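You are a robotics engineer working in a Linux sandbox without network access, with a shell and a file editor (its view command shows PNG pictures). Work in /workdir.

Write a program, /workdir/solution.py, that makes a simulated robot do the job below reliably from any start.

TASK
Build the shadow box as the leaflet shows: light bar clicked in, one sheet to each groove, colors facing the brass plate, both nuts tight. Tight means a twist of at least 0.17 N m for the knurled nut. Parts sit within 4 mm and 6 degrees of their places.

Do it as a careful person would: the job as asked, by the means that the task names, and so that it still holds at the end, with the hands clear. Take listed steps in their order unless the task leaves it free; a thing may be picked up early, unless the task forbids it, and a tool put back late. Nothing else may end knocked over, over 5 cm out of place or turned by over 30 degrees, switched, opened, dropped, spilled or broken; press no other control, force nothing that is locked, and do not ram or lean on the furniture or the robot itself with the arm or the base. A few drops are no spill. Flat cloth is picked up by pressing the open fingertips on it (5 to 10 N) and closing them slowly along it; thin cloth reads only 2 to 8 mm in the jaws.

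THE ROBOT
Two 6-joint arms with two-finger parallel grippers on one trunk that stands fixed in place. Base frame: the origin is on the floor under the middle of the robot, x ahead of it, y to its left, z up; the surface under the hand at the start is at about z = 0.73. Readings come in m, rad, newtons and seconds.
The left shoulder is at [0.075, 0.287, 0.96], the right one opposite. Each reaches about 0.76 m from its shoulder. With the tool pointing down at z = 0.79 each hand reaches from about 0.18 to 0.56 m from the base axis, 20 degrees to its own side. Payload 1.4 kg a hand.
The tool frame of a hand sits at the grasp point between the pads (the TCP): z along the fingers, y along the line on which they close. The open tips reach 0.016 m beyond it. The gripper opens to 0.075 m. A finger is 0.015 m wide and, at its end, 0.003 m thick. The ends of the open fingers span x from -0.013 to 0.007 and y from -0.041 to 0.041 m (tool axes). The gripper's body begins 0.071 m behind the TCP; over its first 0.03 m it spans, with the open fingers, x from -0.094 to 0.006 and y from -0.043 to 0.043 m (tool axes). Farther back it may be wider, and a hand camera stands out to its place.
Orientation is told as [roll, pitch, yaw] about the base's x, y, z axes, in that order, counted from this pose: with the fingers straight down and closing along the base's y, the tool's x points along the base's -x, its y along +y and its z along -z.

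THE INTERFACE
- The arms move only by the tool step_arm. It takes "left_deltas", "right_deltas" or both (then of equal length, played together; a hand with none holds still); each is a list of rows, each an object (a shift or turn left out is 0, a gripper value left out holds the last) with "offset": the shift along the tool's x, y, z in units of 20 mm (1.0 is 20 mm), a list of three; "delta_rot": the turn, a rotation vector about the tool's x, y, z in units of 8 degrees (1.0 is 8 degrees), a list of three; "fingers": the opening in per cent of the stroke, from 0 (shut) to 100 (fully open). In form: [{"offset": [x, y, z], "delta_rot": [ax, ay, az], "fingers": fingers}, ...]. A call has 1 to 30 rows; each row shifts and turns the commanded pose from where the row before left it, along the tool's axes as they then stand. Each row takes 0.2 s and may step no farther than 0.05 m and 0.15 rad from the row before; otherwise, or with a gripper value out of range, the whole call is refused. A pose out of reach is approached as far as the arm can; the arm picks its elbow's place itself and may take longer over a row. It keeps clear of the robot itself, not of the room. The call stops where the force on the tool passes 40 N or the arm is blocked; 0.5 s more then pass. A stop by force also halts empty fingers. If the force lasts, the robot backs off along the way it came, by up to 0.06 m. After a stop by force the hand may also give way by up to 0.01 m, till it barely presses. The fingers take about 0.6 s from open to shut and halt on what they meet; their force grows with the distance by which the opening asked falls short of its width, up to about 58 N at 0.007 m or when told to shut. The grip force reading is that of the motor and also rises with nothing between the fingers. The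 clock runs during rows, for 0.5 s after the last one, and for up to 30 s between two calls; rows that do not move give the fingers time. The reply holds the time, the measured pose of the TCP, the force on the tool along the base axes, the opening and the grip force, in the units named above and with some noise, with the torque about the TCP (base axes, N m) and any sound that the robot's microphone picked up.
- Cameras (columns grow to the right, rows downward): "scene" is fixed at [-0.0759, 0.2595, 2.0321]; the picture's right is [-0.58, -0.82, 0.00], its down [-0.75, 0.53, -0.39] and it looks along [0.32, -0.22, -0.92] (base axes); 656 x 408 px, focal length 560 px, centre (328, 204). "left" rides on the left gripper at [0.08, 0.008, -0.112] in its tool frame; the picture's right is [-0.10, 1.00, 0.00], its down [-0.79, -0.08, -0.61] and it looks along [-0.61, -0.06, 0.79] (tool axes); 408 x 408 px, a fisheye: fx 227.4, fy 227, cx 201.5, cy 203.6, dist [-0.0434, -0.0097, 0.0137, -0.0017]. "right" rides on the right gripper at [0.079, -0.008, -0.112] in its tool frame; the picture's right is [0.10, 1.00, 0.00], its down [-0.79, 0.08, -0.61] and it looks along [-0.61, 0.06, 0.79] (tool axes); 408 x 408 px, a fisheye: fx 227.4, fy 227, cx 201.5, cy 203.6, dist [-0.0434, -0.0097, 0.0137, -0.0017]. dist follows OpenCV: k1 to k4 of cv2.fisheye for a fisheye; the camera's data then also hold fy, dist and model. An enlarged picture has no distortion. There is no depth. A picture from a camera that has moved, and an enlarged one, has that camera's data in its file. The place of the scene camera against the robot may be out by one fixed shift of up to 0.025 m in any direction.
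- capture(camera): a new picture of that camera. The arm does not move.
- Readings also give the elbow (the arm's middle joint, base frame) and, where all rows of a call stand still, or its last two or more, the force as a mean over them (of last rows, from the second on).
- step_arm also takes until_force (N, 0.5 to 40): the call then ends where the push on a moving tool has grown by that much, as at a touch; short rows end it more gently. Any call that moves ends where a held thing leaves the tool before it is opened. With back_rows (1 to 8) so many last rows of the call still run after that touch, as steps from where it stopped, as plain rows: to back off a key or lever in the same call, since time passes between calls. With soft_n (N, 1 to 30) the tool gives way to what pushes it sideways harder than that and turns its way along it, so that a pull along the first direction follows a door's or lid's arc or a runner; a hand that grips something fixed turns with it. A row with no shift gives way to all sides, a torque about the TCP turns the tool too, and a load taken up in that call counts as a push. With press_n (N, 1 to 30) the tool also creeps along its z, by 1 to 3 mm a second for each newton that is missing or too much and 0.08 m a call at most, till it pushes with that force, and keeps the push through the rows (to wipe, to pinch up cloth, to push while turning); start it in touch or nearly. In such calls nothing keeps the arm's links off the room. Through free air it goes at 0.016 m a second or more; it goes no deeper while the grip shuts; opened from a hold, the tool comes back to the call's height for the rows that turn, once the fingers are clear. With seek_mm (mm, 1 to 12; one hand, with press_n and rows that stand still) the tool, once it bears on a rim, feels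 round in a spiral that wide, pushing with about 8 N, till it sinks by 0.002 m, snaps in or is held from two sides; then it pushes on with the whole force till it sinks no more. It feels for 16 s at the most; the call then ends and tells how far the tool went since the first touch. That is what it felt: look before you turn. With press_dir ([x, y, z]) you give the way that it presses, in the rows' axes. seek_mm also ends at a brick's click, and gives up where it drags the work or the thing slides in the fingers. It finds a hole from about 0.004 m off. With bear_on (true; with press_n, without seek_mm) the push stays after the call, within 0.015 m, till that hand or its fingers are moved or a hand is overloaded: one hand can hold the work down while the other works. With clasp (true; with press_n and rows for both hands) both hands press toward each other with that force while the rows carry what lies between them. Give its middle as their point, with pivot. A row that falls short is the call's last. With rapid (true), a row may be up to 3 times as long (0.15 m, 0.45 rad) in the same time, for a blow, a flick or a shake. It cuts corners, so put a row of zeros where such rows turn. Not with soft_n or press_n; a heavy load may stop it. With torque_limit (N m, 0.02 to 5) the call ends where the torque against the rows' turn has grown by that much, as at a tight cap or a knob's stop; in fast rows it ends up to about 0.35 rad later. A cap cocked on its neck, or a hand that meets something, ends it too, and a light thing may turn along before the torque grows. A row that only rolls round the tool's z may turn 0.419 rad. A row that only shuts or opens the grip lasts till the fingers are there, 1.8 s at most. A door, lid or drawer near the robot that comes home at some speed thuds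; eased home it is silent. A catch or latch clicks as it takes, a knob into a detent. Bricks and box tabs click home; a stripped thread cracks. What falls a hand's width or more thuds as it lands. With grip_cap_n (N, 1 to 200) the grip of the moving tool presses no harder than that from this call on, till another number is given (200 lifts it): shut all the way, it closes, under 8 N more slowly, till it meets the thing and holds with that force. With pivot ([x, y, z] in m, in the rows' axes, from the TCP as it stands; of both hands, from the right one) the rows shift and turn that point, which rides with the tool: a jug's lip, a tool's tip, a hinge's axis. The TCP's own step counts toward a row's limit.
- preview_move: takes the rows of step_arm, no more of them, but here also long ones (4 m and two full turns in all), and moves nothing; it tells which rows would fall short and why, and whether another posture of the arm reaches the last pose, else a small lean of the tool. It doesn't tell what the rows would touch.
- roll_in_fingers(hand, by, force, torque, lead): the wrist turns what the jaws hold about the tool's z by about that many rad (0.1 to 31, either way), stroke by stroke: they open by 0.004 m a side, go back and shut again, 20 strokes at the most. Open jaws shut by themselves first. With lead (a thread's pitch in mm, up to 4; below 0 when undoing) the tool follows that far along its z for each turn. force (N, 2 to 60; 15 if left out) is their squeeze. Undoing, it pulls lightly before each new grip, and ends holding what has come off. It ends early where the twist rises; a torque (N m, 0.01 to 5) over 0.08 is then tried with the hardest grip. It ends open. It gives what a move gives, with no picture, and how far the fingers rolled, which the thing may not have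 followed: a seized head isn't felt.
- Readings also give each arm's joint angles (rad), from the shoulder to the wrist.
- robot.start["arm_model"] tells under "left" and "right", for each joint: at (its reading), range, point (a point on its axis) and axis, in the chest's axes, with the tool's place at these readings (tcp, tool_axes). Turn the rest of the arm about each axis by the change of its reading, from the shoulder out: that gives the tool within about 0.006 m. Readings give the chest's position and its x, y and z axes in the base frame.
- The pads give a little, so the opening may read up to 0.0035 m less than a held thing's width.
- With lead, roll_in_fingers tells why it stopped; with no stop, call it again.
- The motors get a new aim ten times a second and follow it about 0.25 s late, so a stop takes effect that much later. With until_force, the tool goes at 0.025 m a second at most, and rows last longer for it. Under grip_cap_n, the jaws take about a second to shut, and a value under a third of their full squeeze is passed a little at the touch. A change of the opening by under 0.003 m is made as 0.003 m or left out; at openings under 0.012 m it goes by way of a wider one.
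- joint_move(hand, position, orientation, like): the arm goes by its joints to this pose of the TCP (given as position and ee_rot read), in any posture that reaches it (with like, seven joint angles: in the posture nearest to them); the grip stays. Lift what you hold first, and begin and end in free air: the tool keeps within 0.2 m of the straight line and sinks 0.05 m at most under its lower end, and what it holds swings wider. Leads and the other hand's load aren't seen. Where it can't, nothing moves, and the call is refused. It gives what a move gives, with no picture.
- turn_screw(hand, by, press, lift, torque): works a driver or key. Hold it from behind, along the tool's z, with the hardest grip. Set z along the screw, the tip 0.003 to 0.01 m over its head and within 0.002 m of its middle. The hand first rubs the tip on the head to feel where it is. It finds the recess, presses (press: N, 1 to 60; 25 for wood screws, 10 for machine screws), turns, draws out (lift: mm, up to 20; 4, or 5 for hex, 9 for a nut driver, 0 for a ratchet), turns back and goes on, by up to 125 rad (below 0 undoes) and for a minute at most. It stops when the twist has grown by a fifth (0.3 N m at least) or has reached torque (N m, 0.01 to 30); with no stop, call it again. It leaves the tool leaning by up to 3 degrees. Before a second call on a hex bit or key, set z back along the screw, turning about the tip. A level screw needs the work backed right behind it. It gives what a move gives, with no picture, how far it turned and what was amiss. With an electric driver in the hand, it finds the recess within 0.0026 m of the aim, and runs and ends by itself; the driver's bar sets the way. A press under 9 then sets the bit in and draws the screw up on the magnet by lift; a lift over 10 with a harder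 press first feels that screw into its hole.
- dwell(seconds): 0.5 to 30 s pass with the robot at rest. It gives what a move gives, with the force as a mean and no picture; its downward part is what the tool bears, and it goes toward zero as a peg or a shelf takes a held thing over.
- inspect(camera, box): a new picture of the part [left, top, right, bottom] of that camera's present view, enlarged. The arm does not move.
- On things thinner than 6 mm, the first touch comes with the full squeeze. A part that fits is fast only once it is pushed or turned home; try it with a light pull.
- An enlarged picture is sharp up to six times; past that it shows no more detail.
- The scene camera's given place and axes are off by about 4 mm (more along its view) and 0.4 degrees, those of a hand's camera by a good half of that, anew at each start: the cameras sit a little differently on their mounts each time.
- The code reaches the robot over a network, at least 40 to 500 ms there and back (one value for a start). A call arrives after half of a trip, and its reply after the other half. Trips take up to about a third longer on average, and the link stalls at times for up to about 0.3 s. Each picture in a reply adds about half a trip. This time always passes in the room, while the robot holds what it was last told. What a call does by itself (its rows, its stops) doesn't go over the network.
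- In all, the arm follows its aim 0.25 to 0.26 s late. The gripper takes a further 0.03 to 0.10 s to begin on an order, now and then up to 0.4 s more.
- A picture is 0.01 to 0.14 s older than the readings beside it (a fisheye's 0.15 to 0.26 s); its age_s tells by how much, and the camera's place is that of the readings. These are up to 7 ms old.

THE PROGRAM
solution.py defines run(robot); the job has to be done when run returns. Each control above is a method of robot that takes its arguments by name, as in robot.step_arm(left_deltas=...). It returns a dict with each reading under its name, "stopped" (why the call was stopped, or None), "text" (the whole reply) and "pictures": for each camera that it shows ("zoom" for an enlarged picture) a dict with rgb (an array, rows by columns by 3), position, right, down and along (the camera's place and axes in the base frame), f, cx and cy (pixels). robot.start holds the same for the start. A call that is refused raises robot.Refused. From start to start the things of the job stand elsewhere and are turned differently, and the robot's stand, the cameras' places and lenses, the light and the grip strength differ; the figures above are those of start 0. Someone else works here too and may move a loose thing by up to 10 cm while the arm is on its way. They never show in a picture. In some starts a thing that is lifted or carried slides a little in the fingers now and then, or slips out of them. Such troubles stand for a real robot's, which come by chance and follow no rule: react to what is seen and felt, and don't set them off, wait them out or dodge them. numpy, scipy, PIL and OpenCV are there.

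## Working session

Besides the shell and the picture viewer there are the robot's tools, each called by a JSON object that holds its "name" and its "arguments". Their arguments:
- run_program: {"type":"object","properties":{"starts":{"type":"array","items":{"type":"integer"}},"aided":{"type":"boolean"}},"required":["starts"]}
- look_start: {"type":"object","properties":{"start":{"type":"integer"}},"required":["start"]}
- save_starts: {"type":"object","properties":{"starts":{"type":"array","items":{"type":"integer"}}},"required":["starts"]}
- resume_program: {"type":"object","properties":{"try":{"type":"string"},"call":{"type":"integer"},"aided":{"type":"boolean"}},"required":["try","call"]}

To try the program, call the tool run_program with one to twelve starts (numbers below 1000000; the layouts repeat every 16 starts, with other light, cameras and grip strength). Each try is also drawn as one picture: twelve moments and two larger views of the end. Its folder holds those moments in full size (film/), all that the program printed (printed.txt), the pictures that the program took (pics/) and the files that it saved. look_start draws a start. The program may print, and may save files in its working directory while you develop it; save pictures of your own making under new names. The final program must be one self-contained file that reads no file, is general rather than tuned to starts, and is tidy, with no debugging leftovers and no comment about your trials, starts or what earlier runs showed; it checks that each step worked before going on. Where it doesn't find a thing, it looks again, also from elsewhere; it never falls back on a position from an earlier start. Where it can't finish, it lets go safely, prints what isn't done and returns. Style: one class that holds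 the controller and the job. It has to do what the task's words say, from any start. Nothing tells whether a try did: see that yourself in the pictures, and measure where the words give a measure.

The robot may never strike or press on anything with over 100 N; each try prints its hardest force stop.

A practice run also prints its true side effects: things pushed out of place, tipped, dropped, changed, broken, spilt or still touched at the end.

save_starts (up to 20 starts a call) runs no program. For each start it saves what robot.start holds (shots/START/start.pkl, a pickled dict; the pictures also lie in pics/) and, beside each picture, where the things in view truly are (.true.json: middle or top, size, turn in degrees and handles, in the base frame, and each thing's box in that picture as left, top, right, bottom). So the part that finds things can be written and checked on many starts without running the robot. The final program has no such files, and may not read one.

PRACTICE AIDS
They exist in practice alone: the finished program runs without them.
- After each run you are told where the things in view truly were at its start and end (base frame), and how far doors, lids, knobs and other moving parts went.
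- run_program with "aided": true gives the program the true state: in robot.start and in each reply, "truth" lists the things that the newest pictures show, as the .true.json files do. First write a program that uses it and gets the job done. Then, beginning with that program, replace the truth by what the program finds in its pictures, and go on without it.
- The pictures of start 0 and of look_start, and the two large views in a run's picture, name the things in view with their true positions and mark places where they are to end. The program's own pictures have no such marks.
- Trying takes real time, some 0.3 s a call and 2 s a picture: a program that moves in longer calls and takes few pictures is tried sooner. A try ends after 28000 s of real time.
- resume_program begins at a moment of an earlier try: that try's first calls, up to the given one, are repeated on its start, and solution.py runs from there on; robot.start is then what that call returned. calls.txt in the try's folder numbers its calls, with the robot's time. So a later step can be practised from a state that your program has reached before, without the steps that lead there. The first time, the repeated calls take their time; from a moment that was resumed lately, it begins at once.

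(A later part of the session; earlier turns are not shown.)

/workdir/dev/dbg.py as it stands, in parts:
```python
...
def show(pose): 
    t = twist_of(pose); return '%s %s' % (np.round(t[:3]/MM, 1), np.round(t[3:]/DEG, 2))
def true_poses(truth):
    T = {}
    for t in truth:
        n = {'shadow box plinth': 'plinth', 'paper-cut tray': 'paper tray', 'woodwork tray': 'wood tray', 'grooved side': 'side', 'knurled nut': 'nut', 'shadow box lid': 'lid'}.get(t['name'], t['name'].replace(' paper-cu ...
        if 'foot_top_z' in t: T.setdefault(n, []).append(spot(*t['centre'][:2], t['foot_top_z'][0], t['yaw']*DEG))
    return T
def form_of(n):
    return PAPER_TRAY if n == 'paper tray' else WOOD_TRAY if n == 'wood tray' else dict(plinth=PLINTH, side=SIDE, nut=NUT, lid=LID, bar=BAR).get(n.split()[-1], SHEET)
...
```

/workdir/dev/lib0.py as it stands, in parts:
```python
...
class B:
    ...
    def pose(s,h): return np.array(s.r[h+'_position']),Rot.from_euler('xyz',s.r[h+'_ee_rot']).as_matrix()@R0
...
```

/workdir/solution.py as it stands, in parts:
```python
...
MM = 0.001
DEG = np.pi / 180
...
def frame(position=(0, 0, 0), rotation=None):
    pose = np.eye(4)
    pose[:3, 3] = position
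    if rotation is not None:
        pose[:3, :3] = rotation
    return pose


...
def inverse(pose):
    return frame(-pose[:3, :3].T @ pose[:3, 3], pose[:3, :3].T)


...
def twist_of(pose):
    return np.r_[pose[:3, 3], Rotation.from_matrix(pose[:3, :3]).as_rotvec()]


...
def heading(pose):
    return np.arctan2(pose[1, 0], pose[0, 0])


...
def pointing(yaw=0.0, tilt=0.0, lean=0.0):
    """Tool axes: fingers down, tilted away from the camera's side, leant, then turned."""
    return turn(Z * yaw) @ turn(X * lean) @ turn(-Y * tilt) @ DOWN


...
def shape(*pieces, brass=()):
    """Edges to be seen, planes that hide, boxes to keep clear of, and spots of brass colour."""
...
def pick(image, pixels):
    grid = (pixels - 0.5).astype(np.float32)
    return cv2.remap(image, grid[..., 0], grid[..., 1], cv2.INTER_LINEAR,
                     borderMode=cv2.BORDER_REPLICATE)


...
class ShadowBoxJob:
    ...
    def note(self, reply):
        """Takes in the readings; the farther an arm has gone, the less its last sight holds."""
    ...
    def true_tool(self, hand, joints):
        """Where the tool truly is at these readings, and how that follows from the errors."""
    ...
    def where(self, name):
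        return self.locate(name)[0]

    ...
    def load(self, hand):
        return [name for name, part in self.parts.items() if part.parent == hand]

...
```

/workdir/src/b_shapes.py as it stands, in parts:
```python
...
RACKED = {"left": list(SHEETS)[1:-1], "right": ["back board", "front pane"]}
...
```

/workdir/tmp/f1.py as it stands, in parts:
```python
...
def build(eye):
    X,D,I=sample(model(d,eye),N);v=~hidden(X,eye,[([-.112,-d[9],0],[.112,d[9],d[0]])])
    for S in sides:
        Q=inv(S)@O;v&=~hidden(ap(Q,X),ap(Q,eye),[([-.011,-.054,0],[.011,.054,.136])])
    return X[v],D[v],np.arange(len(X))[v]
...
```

```bash
cd /workdir; cat > dev/devjob.py <<'E'

import pickle, time, traceback, base64, zlib, re
LOG = open('log.txt', 'w'); REC = open('rec.pkl', 'wb')
def say(*a): print(*a, file=LOG, flush=True)
class Counted:
    def __init__(self, robot, n=0): self.r = robot; self.n = n; self.start = robot.start; self.Refused = robot.Refused; self.t = 0; self.truth = []; self.known = {}; self.watch(robot.start)
    def watch(self, r):
        if not r.get('truth'): return
        self.truth = r['truth']; T = {}
        for t in r['truth']: T.setdefault(t['name'], []).append(np.r_[np.array(t['centre']) / MM, t.get('yaw', 0)])
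        for n, ps in T.items():
            old = self.known.setdefault(n, [])
            for p in ps:
                if not any(np.linalg.norm((p - q)[:3]) < 6 for q in old[-3:] if len(ps) > 1 or 'nut' in n or 'side' in n or q is old[-1]):
                    if old: say('   truth#%d %s %s' % (self.n, n, np.round(p).astype(int)))
                    old.append(p)
    def __getattr__(self, name):
        f = getattr(self.r, name)
        def call(**k):
            self.n += 1
            r = f(**k); self.t = r.get('t', self.t)
            extra = [l for l in r['text'].split('\n') if l.strip() and not re.match(r'(t:|left_|right_|chest|left joints|right joints|picture|camera)', l)]
            if name not in ('inspect', 'capture') and extra: say('   #%d %s: %s' % (self.n, name, ' | '.join(extra)[:600]))
            self.watch(r)
            return r
        return call
class Dev(ShadowBoxJob):
    done = 0; aims = None; tag = 'start'; shots = 0
    def __init__(self, robot, ck=None):
        if ck is None: super().__init__(Counted(robot)); return
        d = pickle.loads(zlib.decompress(base64.b64decode(ck)))
        self.robot = Counted(robot, d.pop('calls')); self.__dict__.update(d); self.shots = 0
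        for n, p in self.parts.items(): p.form = form_of(n)
        self.note(robot.start) if 'left_position' in robot.start else None
    def check(self, tag):
        d = {k: v for k, v in self.__dict__.items() if k not in ('robot', 'parts', 'reply', 'lenses')}
        d['parts'] = {n: SimpleNamespace(**{**vars(p), 'form': None}) for n, p in self.parts.items()}
        d['lenses'] = {n: dict(l, rgb=np.zeros(l['rgb'].shape[:2], bool)) for n, l in self.lenses.items()}
        d['calls'] = self.robot.n
        pickle.dump(d, open('ck_%d.pkl' % self.robot.n, 'wb')); say('== %s: checkpoint %d t=%.0f cpu=%.0f' % (tag, self.robot.n, self.robot.t, time.process_time()))
    def steps(self):
        def wrapped(title, step):
            def f():
                self.tag = title.split(' the ')[-1]; self.aims = None
                try: step()
                except Setback as e: say('!! %s: %s @%s' % (self.tag, e, '>'.join(l.name for l in traceback.extract_tb(e.__traceback__)[1:]))); self.peek(); raise
                self.done += 1; self.peek(); self.check(title)
            return f
        return [(t, wrapped(t, s)) for t, s in super().steps()][self.done:STOP]
    def peek(self):
        if PEEK:
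            self.robot.capture(camera='scene'); T = true_poses(self.robot.truth); out = []
            for n in self.parts:
                ps = T.get(n) or T.get(n.split()[-1])
                if ps:
                    d = min((p - self.where(n) for p in ps), key=lambda d: np.linalg.norm(d[:3, 3]))[:3, 3] / MM
                    if np.linalg.norm(d) > 14: out.append('%s %s' % (n, np.round(d)))
            if out: say('   ?? model off:', *out)
    def recover(self, lost):
        self.check('before recovery %s' % (lost,)); self.aims = None
        try: super().recover(lost)
        except Setback as e: say('!! recovery: %s' % e); raise
    def develop(self, hand, picture):
        self.shots += 1
        pickle.dump(dict(number=self.shots - 1, cam=hand, pic=dict(picture, rgb=cv2.imencode('.png', picture['rgb'])[1]), tag=self.tag, r={k: v for k, v in self.reply.items() if k not in ('pictures', 'text', 'truth')}, truth=self.robot.truth, call=self.robot.n, state=self.snapshot()), REC); REC.flush()
        return dict(super().develop(hand, picture), number=self.shots - 1)
    def match(self, picture, names):
        f = super().match(picture, names); f.number = picture['number']; f.names = names; self.tried.append(f)
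        pickle.dump(dict(fit=picture['number'], names=names, q=f.quality, px=f.marks.pixels if f.count else None, hits=f.marks.hits if f.count else None), REC)
        return f
    tried = []
    def pick_out(self, hand, name, *a):
        Dev.tried = []; r = super().pick_out(hand, name, *a); p = self.where(name)
        say(' pick[%d] %s %s %s' % (self.shots - 1, hand, name, 'at %s %.0f' % (np.round(p[:3, 3] / MM), heading(p) / DEG) if r else 'NONE'), ' '.join('%.2f' % f.quality for f in self.tried)); return r
    def see(self, picture, *names, **k):
        h = picture['hand']; before = {n: inverse(self.where(h)) @ self.where(n) for n in names[:2]}; Dev.tried = []
        r = super().see(picture, *names, **k); f = max(self.tried, key=lambda f: f.quality)
        say(' see[%d] %s q%s n%d s%.1f%s' % (picture['number'], h, '/'.join('%.2f' % f.quality for f in self.tried), f.count, f.surprise, '' if r else ' FAIL'),
            '; '.join('%s %s' % (n, show(inverse(before[n]) @ inverse(self.where(h)) @ self.where(n))) for n in before), ' '.join('%.2f/%d' % (f.marks.hits[f.marks.part == k].sum() / max(1, (f.marks.part == k).sum()), (f.marks.part == k).sum()) for k in range(len(names))) if f.count and len(names) > 1 else '')
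        if self.aims and r: say('      rel', show(inverse(self.where('plinth') @ self.aims[1]) @ self.where(self.aims[0])))
        return r
    def bring(self, hand, name, place, *a): self.aims = name, place; super().bring(hand, name, place, *a)
    def off_place(self, name, place): say('   off', name, show(inverse(self.where('plinth') @ place) @ self.where(name))); return super().off_place(name, place)
    def sort_sheets(self, hand):
        super().sort_sheets(hand); say(' sorted', [(n, round(self.parts[n].pose[1, 3] / MM)) for n in RACKED[hand]])
    def watch(self, hand, *a):
        r = super().watch(hand, *a); say(' watch', hand, r); return r
    def grip(self, hand, gap, **k):
        g = super().grip(hand, gap, **k); say(' grip %s %.1f -> %.1f (%.0f N)' % (hand, gap / MM, g / MM, self.reply[hand + '_grip_force'])); return g
    def play(self, hand, path, *a, **k):
        try: super().play(hand, path, *a, **k)
        finally:
            arm = self.arms[hand]
            say(' move#%d %s rows %d at %s lag %s F %s Tz %.2f gap %.1f' % (self.robot.n, hand, len(path), np.round(self.where(hand)[:3, 3] / MM).astype(int), np.round(self.err(hand, self.true_tool(hand, arm.wish)[0]), 1), arm.force, self.reply[hand + '_torque'][2], arm.gap / MM))
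    def snapshot(self):
        return dict(mount={h: a.mount for h, a in self.arms.items()}, cov=self.covariance.astype(np.float32), errors={h: a.errors.copy() for h, a in self.arms.items()},
            parts={n: (p.index, p.pose.copy(), p.parent) for n, p in self.parts.items()}, furniture=self.furniture)
    def err(self, hand, pose):
        a = self.where(hand); return np.r_[(a[:3, 3] - pose[:3, 3]) / MM, twist_of(a @ inverse(pose))[3:] / DEG]
def P(p, yaw=0, tilt=0, lean=0): return frame(p, pointing(yaw * DEG, tilt * DEG, lean * DEG))
CK = None; STOP = None; PEEK = True
def body(j): j.run()
def run(robot):
    j = Dev(robot, CK)
    try: body(j)
    except Exception: tb = traceback.format_exc().split('\n'); say('!! ERROR', ' '.join([l.split()[-1] for l in tb if 'File' in l] + tb[-2:])); print(tb[-2]); j.check('fail')
    REC.flush(); say('end t=%.0f' % j.robot.t)
E
cat > dev/build.sh <<'E'
#!/bin/bash
# usage: dev/build.sh 'python line or file' [run_startN call] -> solution.py
cd /workdir; cat src/[a-y]_*.py dev/dbg.py dev/devjob.py > solution.py
if [ -f "$1" ]; then cat "$1" >> solution.py; else echo "$1" >> solution.py; fi
if [ -n "$2" ]; then python3 -c "
import base64,zlib,glob
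f=glob.glob('runs/$2/ck_$3.pkl')[0]
print('CK=%r'%base64.b64encode(zlib.compress(open(f,'rb').read())).decode())" >> solution.py; fi
python3 -m py_compile solution.py && echo built
E
cat > tmp/rec.py <<'E'
import pickle,glob,cv2
def records(run):
    L=[];f=open(glob.glob(f'/workdir/runs/{run}/rec.pkl')[0],'rb')
    while True:
        try:r=pickle.load(f)
        except Exception: return L
        if 'fit' in r: L[r['fit']].setdefault('fits',[]).append(r)
        else: L.append(r)
def pic(l): return dict(l['pic'],rgb=cv2.imdecode(l['pic']['rgb'],1))
E
cat > tmp/w.py <<'E'
import sys,cv2,numpy as np;sys.path.insert(0,'/workdir/tmp')
from rec import *
# w.py ncols scale run:sel,sel ... [raw] : pictures with the best fit's marks
n=int(sys.argv[1]);S=int(408*float(sys.argv[2]));ims=[]
for a in sys.argv[3:]:
  if a=='raw': continue
  run,ws=a.split('=');L=records(run.replace('_','_start'));sel=[]
  for w in ws.split(','):
    if w[0].isdigit() or w[0]=='-':
        a=w.split(':');sel+=[i%len(L) for i in range(int(a[0]),int(a[-1])+1)]
    else: sel+=[i for i,l in enumerate(L) if l['tag']==w]
  for i in sel:
    im=pic(L[i])['rgb'][...,::-1];k=S/max(im.shape[:2])
    im=cv2.resize((255*(im/255.)**.8).astype(np.uint8),None,fx=k,fy=k,interpolation=cv2.INTER_CUBIC)
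    for f in sorted(L[i].get('fits',[]),key=lambda f:f['q'])[-1:] if 'raw' not in sys.argv else []:
        if f['px'] is not None:
            for p,h in zip(f['px'],f['hits']): cv2.circle(im,(int(p[0]*k*16-8),int(p[1]*k*16-8)),12,(0,255,0) if h>.4 else (0,0,255),-1,cv2.LINE_AA,4)
    im=np.pad(im,((0,S-im.shape[0]),(0,S-im.shape[1]),(0,0)));cv2.putText(im,f"{run[4:]}:{i} {L[i]['cam'][0]} {L[i]['tag']}",(4,16),0,.5,(255,0,255),1);ims.append(im)
ims+=[ims[0]*0]*(-len(ims)%n)
cv2.imwrite('/workdir/tmp/m.png',np.vstack([np.hstack(ims[i:i+n]) for i in range(0,len(ims),n)]))
E
cat > tmp/l.sh <<'E'
#!/bin/bash
# l.sh RUN_START [grep pattern] : short log
cut -c1-${W:-200} /workdir/runs/${1/_/_start}/log.txt | sed 's/  */ /g; s/\[ /[/g; s/ \]/]/g' | grep -E "${2:-.}"
E
cat > tmp/s.sh <<'E'
#!/bin/bash
# s.sh RUN [pattern]: summary of a batch
for d in $(ls -dv /workdir/runs/$1_start*); do echo "--${d##*start}: $(grep '^==' $d/log.txt | grep -v recovery | tail -1 | cut -c4-) $(tail -1 $d/log.txt | cut -c1-12)"; grep -E "${2:-^!!|FAIL|NONE|step_arm: [^h]|thud|\?\?}" $d/log.txt | sed 's/  */ /g; s/; the commanded pose is now the measured one//; s/\[ /[/g' | cut -c1-${W:-130} | uniq | head -${N:-8}; done
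E
chmod +x tmp/*.sh; dev/build.sh 'STOP=3'
```

```text
built
```

{"name": "run_program", "arguments": {"starts": [0,1,4,7,9,12], "aided": true}}

```text
start 0: the program ran to its end; ended at 25 s after 13 calls; force stops 0; side effects: none; picture: runs/026_start0/film.png
truly, at the start (base frame, m): shadow box plinth middle [0.324, -0.066, 0.813], turned -170.0 degrees; grooved side middle [0.235, 0.145, 0.801], turned -90.0 degrees; grooved side middle [0.385, 0.145, 0.801], turned -90.0 degrees; rabbit paper-cut middle [0.312, 0.278, 0.791], turned -90.0 degrees; cat paper-cut middle [0.436, 0.278, 0.791], turned -90.0 degrees; squirrel paper-cut middle [0.188, 0.278, 0.791], turned -90.0 degrees; fir paper-cut middle [0.374, 0.278, 0.791], turned -90.0 degrees; moon paper-cut middle [0.249, 0.278, 0.791], turned -90.0 degrees; front pane middle [0.385, -0.33, 0.791], turned -92.0 degrees; back board middle [0.433, -0.332, 0.791], turned -92.0 degrees; shadow box lid middle [0.222, -0.324, 0.753], turned -92.0 degrees; light bar middle [0.329, -0.328, 0.744], turned -92.0 degrees; knurled nut middle [0.333, -0.227, 0.742], turned 88.0 degrees; knurled nut middle [0.326, -0.429, 0.742], turned 88.0 degrees; woodwork tray middle [0.305, -0.327, 0.742], turned -92.0 degrees; paper-cut tray middle [0.31, 0.24, 0.742], turned -90.0 degrees
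truly, at the end (base frame, m): shadow box plinth middle [0.324, -0.066, 0.813], turned -170.0 degrees; grooved side middle [0.235, 0.145, 0.801], turned -90.0 degrees; grooved side middle [0.385, 0.145, 0.801], turned -90.0 degrees; rabbit paper-cut middle [0.312, 0.278, 0.791], turned -90.0 degrees; cat paper-cut middle [0.436, 0.278, 0.791], turned -90.0 degrees; squirrel paper-cut middle [0.188, 0.278, 0.791], turned -90.0 degrees; fir paper-cut middle [0.374, 0.278, 0.791], turned -90.0 degrees; moon paper-cut middle [0.249, 0.278, 0.791], turned -90.0 degrees; front pane middle [0.385, -0.33, 0.791], turned -92.0 degrees; back board middle [0.433, -0.332, 0.791], turned -92.0 degrees; shadow box lid middle [0.222, -0.324, 0.753], turned -92.0 degrees; light bar middle [0.329, -0.328, 0.744], turned -92.0 degrees; knurled nut middle [0.333, -0.227, 0.742], turned 88.0 degrees; knurled nut middle [0.326, -0.429, 0.742], turned 88.0 degrees; paper-cut tray middle [0.31, 0.24, 0.742], turned -90.0 degrees; woodwork tray middle [0.305, -0.327, 0.742], turned -92.0 degrees
IndexError: list index out of range

start 1: the program ran to its end; ended at 27 s after 13 calls; force stops 0; side effects: none; picture: runs/026_start1/film.png
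truly, at the start (base frame, m): shadow box plinth middle [0.403, -0.03, 0.813], turned 25.0 degrees; grooved side middle [0.332, 0.209, 0.801], turned -87.0 degrees; grooved side middle [0.482, 0.217, 0.801], turned -87.0 degrees; rabbit paper-cut middle [0.402, 0.346, 0.791], turned -87.0 degrees; cat paper-cut middle [0.526, 0.353, 0.791], turned -87.0 degrees; squirrel paper-cut middle [0.278, 0.339, 0.791], turned -87.0 degrees; fir paper-cut middle [0.464, 0.349, 0.791], turned -87.0 degrees; moon paper-cut middle [0.339, 0.343, 0.791], turned -87.0 degrees; front pane middle [0.487, -0.3, 0.791], turned -90.0 degrees; back board middle [0.537, -0.3, 0.791], turned -90.0 degrees; shadow box lid middle [0.327, -0.3, 0.753], turned -90.0 degrees; light bar middle [0.434, -0.3, 0.744], turned -90.0 degrees; knurled nut middle [0.473, -0.186, 0.742], turned -141.0 degrees; knurled nut middle [0.434, -0.401, 0.742], turned 90.0 degrees; woodwork tray middle [0.41, -0.3, 0.742], turned -90.0 degrees; paper-cut tray middle [0.402, 0.308, 0.742], turned -87.0 degrees
truly, at the end (base frame, m): shadow box plinth middle [0.403, -0.03, 0.813], turned 25.0 degrees; grooved side middle [0.332, 0.209, 0.801], turned -87.0 degrees; grooved side middle [0.482, 0.217, 0.801], turned -87.0 degrees; rabbit paper-cut middle [0.402, 0.346, 0.791], turned -87.0 degrees; cat paper-cut middle [0.526, 0.353, 0.791], turned -87.0 degrees; squirrel paper-cut middle [0.278, 0.339, 0.791], turned -87.0 degrees; fir paper-cut middle [0.464, 0.349, 0.791], turned -87.0 degrees; moon paper-cut middle [0.339, 0.343, 0.791], turned -87.0 degrees; front pane middle [0.487, -0.3, 0.791], turned -90.0 degrees; back board middle [0.537, -0.3, 0.791], turned -90.0 degrees; shadow box lid middle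 [0.327, -0.3, 0.753], turned -90.0 degrees; light bar middle [0.434, -0.3, 0.744], turned -90.0 degrees; knurled nut middle [0.473, -0.186, 0.742], turned -141.0 degrees; knurled nut middle [0.434, -0.401, 0.742], turned 90.0 degrees; paper-cut tray middle [0.402, 0.308, 0.742], turned -87.0 degrees; woodwork tray middle [0.41, -0.3, 0.742], turned -90.0 degrees
IndexError: list index out of range

start 4: the program ran to its end; ended at 39 s after 25 calls; force stops 0; side effects: none; picture: runs/026_start4/film.png
truly, at the start (base frame, m): shadow box plinth middle [0.405, 0.001, 0.813], turned 42.0 degrees; grooved side middle [0.385, 0.195, 0.801], turned -90.0 degrees; grooved side middle [0.535, 0.195, 0.801], turned -90.0 degrees; rabbit paper-cut middle [0.462, 0.328, 0.791], turned -90.0 degrees; cat paper-cut middle [0.586, 0.328, 0.791], turned -90.0 degrees; squirrel paper-cut middle [0.338, 0.328, 0.791], turned -90.0 degrees; fir paper-cut middle [0.524, 0.328, 0.791], turned -90.0 degrees; moon paper-cut middle [0.399, 0.328, 0.791], turned -90.0 degrees; front pane middle [0.536, -0.3, 0.791], turned -90.0 degrees; back board middle [0.586, -0.3, 0.791], turned -90.0 degrees; shadow box lid middle [0.377, -0.3, 0.753], turned -90.0 degrees; light bar middle [0.484, -0.3, 0.744], turned -90.0 degrees; knurled nut middle [0.499, -0.186, 0.742], turned -105.0 degrees; knurled nut middle [0.484, -0.401, 0.742], turned 90.0 degrees; paper-cut tray middle [0.46, 0.29, 0.742], turned -90.0 degrees; woodwork tray middle [0.46, -0.3, 0.742], turned -90.0 degrees
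truly, at the end (base frame, m): shadow box plinth middle [0.405, 0.001, 0.813], turned 42.0 degrees; grooved side middle [0.385, 0.195, 0.801], turned -90.0 degrees; grooved side middle [0.535, 0.195, 0.801], turned -90.0 degrees; rabbit paper-cut middle [0.462, 0.328, 0.791], turned -90.0 degrees; cat paper-cut middle [0.586, 0.328, 0.791], turned -90.0 degrees; squirrel paper-cut middle [0.338, 0.328, 0.791], turned -90.0 degrees; fir paper-cut middle [0.524, 0.328, 0.791], turned -90.0 degrees; moon paper-cut middle [0.399, 0.328, 0.791], turned -90.0 degrees; front pane middle [0.536, -0.3, 0.791], turned -90.0 degrees; back board middle [0.586, -0.3, 0.791], turned -90.0 degrees; shadow box lid middle [0.377, -0.3, 0.753], turned -90.0 degrees; light bar middle [0.484, -0.3, 0.744], turned -90.0 degrees; knurled nut middle [0.499, -0.186, 0.742], turned -105.0 degrees; knurled nut middle [0.484, -0.401, 0.742], turned 90.0 degrees; paper-cut tray middle [0.46, 0.29, 0.742], turned -90.0 degrees; woodwork tray middle [0.46, -0.3, 0.742], turned -90.0 degrees
IndexError: list index out of range

start 7: the program ran to its end; ended at 26 s after 13 calls; force stops 0; side effects: none; picture: runs/026_start7/film.png
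truly, at the start (base frame, m): shadow box plinth middle [0.451, -0.071, 0.813], turned 87.0 degrees; grooved side middle [0.331, 0.113, 0.801], turned -86.0 degrees; grooved side middle [0.481, 0.123, 0.801], turned -86.0 degrees; rabbit paper-cut middle [0.399, 0.251, 0.791], turned -86.0 degrees; cat paper-cut middle [0.523, 0.259, 0.791], turned -86.0 degrees; squirrel paper-cut middle [0.275, 0.242, 0.791], turned -86.0 degrees; fir paper-cut middle [0.461, 0.255, 0.791], turned -86.0 degrees; moon paper-cut middle [0.336, 0.246, 0.791], turned -86.0 degrees; front pane middle [0.489, -0.4, 0.791], turned -90.0 degrees; back board middle [0.539, -0.4, 0.791], turned -90.0 degrees; shadow box lid middle [0.327, -0.4, 0.753], turned -90.0 degrees; light bar middle [0.434, -0.4, 0.744], turned -90.0 degrees; knurled nut middle [0.529, -0.293, 0.742], turned 24.0 degrees; knurled nut middle [0.464, -0.299, 0.742], turned 4.0 degrees; paper-cut tray middle [0.399, 0.213, 0.742], turned -86.0 degrees; woodwork tray middle [0.41, -0.4, 0.742], turned -90.0 degrees
truly, at the end (base frame, m): shadow box plinth middle [0.451, -0.071, 0.813], turned 87.0 degrees; grooved side middle [0.331, 0.113, 0.801], turned -86.0 degrees; grooved side middle [0.481, 0.123, 0.801], turned -86.0 degrees; rabbit paper-cut middle [0.399, 0.251, 0.791], turned -86.0 degrees; cat paper-cut middle [0.523, 0.259, 0.791], turned -86.0 degrees; squirrel paper-cut middle [0.275, 0.242, 0.791], turned -86.0 degrees; fir paper-cut middle [0.461, 0.255, 0.791], turned -86.0 degrees; moon paper-cut middle [0.336, 0.246, 0.791], turned -86.0 degrees; front pane middle [0.489, -0.4, 0.791], turned -90.0 degrees; back board middle [0.539, -0.4, 0.791], turned -90.0 degrees; shadow box lid middle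 [0.327, -0.4, 0.753], turned -90.0 degrees; light bar middle [0.434, -0.4, 0.744], turned -90.0 degrees; knurled nut middle [0.529, -0.293, 0.742], turned 24.0 degrees; knurled nut middle [0.464, -0.299, 0.742], turned 4.0 degrees; paper-cut tray middle [0.399, 0.213, 0.742], turned -86.0 degrees; woodwork tray middle [0.41, -0.4, 0.742], turned -90.0 degrees
IndexError: list index out of range

start 9: the program ran to its end; ended at 28 s after 13 calls; force stops 0; side effects: none; picture: runs/026_start9/film.png
truly, at the start (base frame, m): shadow box plinth middle [0.303, 0.01, 0.813], turned -6.0 degrees; grooved side middle [0.235, 0.195, 0.801], turned -90.0 degrees; grooved side middle [0.385, 0.195, 0.801], turned -90.0 degrees; rabbit paper-cut middle [0.312, 0.328, 0.791], turned -90.0 degrees; cat paper-cut middle [0.436, 0.328, 0.791], turned -90.0 degrees; squirrel paper-cut middle [0.188, 0.328, 0.791], turned -90.0 degrees; fir paper-cut middle [0.374, 0.328, 0.791], turned -90.0 degrees; moon paper-cut middle [0.249, 0.328, 0.791], turned -90.0 degrees; front pane middle [0.385, -0.288, 0.791], turned -90.0 degrees; back board middle [0.435, -0.289, 0.791], turned -90.0 degrees; shadow box lid middle [0.222, -0.287, 0.753], turned -90.0 degrees; light bar middle [0.315, -0.265, 0.739], turned 87.0 degrees; knurled nut middle [0.431, -0.402, 0.742], turned -17.0 degrees; knurled nut middle [0.328, -0.389, 0.742], turned 90.0 degrees; woodwork tray middle [0.305, -0.288, 0.742], turned -90.0 degrees; paper-cut tray middle [0.31, 0.29, 0.742], turned -90.0 degrees
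truly, at the end (base frame, m): shadow box plinth middle [0.303, 0.01, 0.813], turned -6.0 degrees; grooved side middle [0.235, 0.195, 0.801], turned -90.0 degrees; grooved side middle [0.385, 0.195, 0.801], turned -90.0 degrees; rabbit paper-cut middle [0.312, 0.328, 0.791], turned -90.0 degrees; cat paper-cut middle [0.436, 0.328, 0.791], turned -90.0 degrees; squirrel paper-cut middle [0.188, 0.328, 0.791], turned -90.0 degrees; fir paper-cut middle [0.374, 0.328, 0.791], turned -90.0 degrees; moon paper-cut middle [0.249, 0.328, 0.791], turned -90.0 degrees; front pane middle [0.385, -0.288, 0.791], turned -90.0 degrees; back board middle [0.435, -0.289, 0.791], turned -90.0 degrees; shadow box lid middle [0.222, -0.287, 0.753], turned -90.0 degrees; light bar middle [0.315, -0.265, 0.739], turned 87.0 degrees; knurled nut middle [0.431, -0.402, 0.742], turned -17.0 degrees; knurled nut middle [0.328, -0.389, 0.742], turned 90.0 degrees; paper-cut tray middle [0.31, 0.29, 0.742], turned -90.0 degrees; woodwork tray middle [0.305, -0.288, 0.742], turned -90.0 degrees
IndexError: list index out of range

start 12: the program ran to its end; ended at 22 s after 13 calls; force stops 0; side effects: none; picture: runs/026_start12/film.png
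truly, at the start (base frame, m): shadow box plinth middle [0.488, -0.068, 0.813], turned 166.0 degrees; grooved side middle [0.435, 0.145, 0.801], turned -90.0 degrees; grooved side middle [0.585, 0.145, 0.801], turned -90.0 degrees; rabbit paper-cut middle [0.512, 0.278, 0.791], turned -90.0 degrees; cat paper-cut middle [0.636, 0.278, 0.791], turned -90.0 degrees; squirrel paper-cut middle [0.388, 0.278, 0.791], turned -90.0 degrees; fir paper-cut middle [0.574, 0.278, 0.791], turned -90.0 degrees; moon paper-cut middle [0.449, 0.278, 0.791], turned -90.0 degrees; front pane middle [0.589, -0.35, 0.791], turned -90.0 degrees; back board middle [0.639, -0.35, 0.791], turned -90.0 degrees; shadow box lid middle [0.427, -0.35, 0.753], turned -90.0 degrees; light bar middle [0.534, -0.35, 0.744], turned -90.0 degrees; knurled nut middle [0.534, -0.249, 0.742], turned 90.0 degrees; knurled nut middle [0.608, -0.455, 0.742], turned 126.0 degrees; woodwork tray middle [0.51, -0.35, 0.742], turned -90.0 degrees; paper-cut tray middle [0.51, 0.24, 0.742], turned -90.0 degrees
truly, at the end (base frame, m): shadow box plinth middle [0.488, -0.068, 0.813], turned 166.0 degrees; grooved side middle [0.435, 0.145, 0.801], turned -90.0 degrees; grooved side middle [0.585, 0.145, 0.801], turned -90.0 degrees; rabbit paper-cut middle [0.512, 0.278, 0.791], turned -90.0 degrees; cat paper-cut middle [0.636, 0.278, 0.791], turned -90.0 degrees; squirrel paper-cut middle [0.388, 0.278, 0.791], turned -90.0 degrees; fir paper-cut middle [0.574, 0.278, 0.791], turned -90.0 degrees; moon paper-cut middle [0.449, 0.278, 0.791], turned -90.0 degrees; front pane middle [0.589, -0.35, 0.791], turned -90.0 degrees; back board middle [0.639, -0.35, 0.791], turned -90.0 degrees; shadow box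 lid middle [0.427, -0.35, 0.753], turned -90.0 degrees; light bar middle [0.534, -0.35, 0.744], turned -90.0 degrees; knurled nut middle [0.534, -0.249, 0.742], turned 90.0 degrees; knurled nut middle [0.608, -0.455, 0.742], turned 126.0 degrees; paper-cut tray middle [0.51, 0.24, 0.742], turned -90.0 degrees; woodwork tray middle [0.51, -0.35, 0.742], turned -90.0 degrees
IndexError: list index out of range
```

```bash
cd /workdir; tmp/l.sh 026_0 'see|pick|!!'; tmp/l.sh 026_4 'see|pick|!!'; python3 - <<'E'
import json
for s in range(16):
    out=[]
    seen=set()
    for c in ('scene','right','left'):
        for t in json.load(open(f'/workdir/shots/{s}/pics/000_{c}.true.json'))['things']:
            k=(t['name'],tuple(t['centre']))
            if k in seen: continue
            seen.add(k)
            if t['name'] in('light bar','knurled nut'): out.append((t['name'][:5],t['foot_top_z'],[ (k,v) for k,v in t.items() if k not in('name','centre','foot_top_z','yaw','box','size')]))
    print(s,out) if s in(0,9) else print(s,[o[1] for o in out],end=' ')
E
```

```text
 see[0] left q0.92 n91 s2.5 left [0. 0. 0.] [-0. -0. -0.] 
 see[1] right q0.91 n91 s2.2 right [0. -0. 0.] [-0. -0. -0.] 
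 pick[3] left plinth at [338. -59. 730.] -172 0.80 0.72
!! ERROR run body run attempt f survey find pick_out pick_out likely_poses mean <genexpr> IndexError: list index out of range 
 see[0] left q0.94 n86 s1.7 left [-0. 0. 0.] [0. -0. -0.] 
 see[1] right q0.96 n86 s1.0 right [0. 0. 0.] [-0. 0. 0.] 
 pick[12] left plinth NONE 0.36 0.31 0.19 0.09 0.22 0.23 0.41 0.33 0.20 0.19 0.22 0.19 0.06 0.08 0.17 0.17 0.22 0.19 0.22 0.07
 pick[14] left plinth at [425. 3. 730.] 42 0.85 0.81
!! ERROR run body run attempt f survey find pick_out pick_out likely_poses mean <genexpr> IndexError: list index out of range 
0 [('light', [0.735, 0.754], [('tilt', 0)]), ('knurl', [0.735, 0.749], [('tilt', 0)]), ('knurl', [0.735, 0.749], [('tilt', 0)])]
1 [[0.735, 0.754], [0.735, 0.749], [0.735, 0.749]] 2 [[0.735, 0.754], [0.735, 0.749], [0.735, 0.749]] 3 [[0.735, 0.754], [0.735, 0.749], [0.735, 0.749]] 4 [[0.735, 0.754], [0.735, 0.749], [0.735, 0.749]] 5 [[0.735, 0.754], [0.735, 0.749], [0.735, 0.749]] 6 [[0.735, 0.754], [0.735, 0.749], [0.735, 0.749]] 7 [[0.735, 0.754], [0.735, 0.749], [0.735, 0.749]] 8 [[0.735, 0.754], [0.735, 0.749], [0.735, 0.749]] 9 [('light', [0.735, 0.744], [('tilt', 90)]), ('knurl', [0.735, 0.749], [('tilt', 0)]), ('knurl', [0.735, 0.749], [('tilt', 0)])]
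10 [[0.735, 0.754], [0.735, 0.749], [0.735, 0.749]] 11 [[0.735, 0.754], [0.735, 0.749], [0.735, 0.749]] 12 [[0.735, 0.754], [0.735, 0.749], [0.735, 0.749]] 13 [[0.735, 0.754], [0.735, 0.749], [0.735, 0.749]] 14 [[0.735, 0.754], [0.735, 0.749], [0.735, 0.749]] 15 [[0.735, 0.754], [0.735, 0.749], [0.735, 0.749]] 
```

```bash
cd /workdir; python3 tmp/w.py 4 1 026_4=2,3,13,14 raw; cp tmp/m.png tmp/m1.png; python3 - <<'E'
import cv2,numpy as np
a=cv2.imread('/workdir/tmp/m1.png');b=cv2.imread('/workdir/shots/9/pics/000_right.png');c=cv2.imread('/workdir/shots/9/pics/000_scene.png')
b=cv2.resize(b[30:234,100:304],None,fx=2,fy=2,interpolation=cv2.INTER_CUBIC)
r=np.hstack([b,c]);r=np.pad(r,((0,0),(0,a.shape[1]-r.shape[1]),(0,0)));cv2.imwrite('/workdir/tmp/m.png',np.vstack([a,r]))
E
```

```text
(no output)
```

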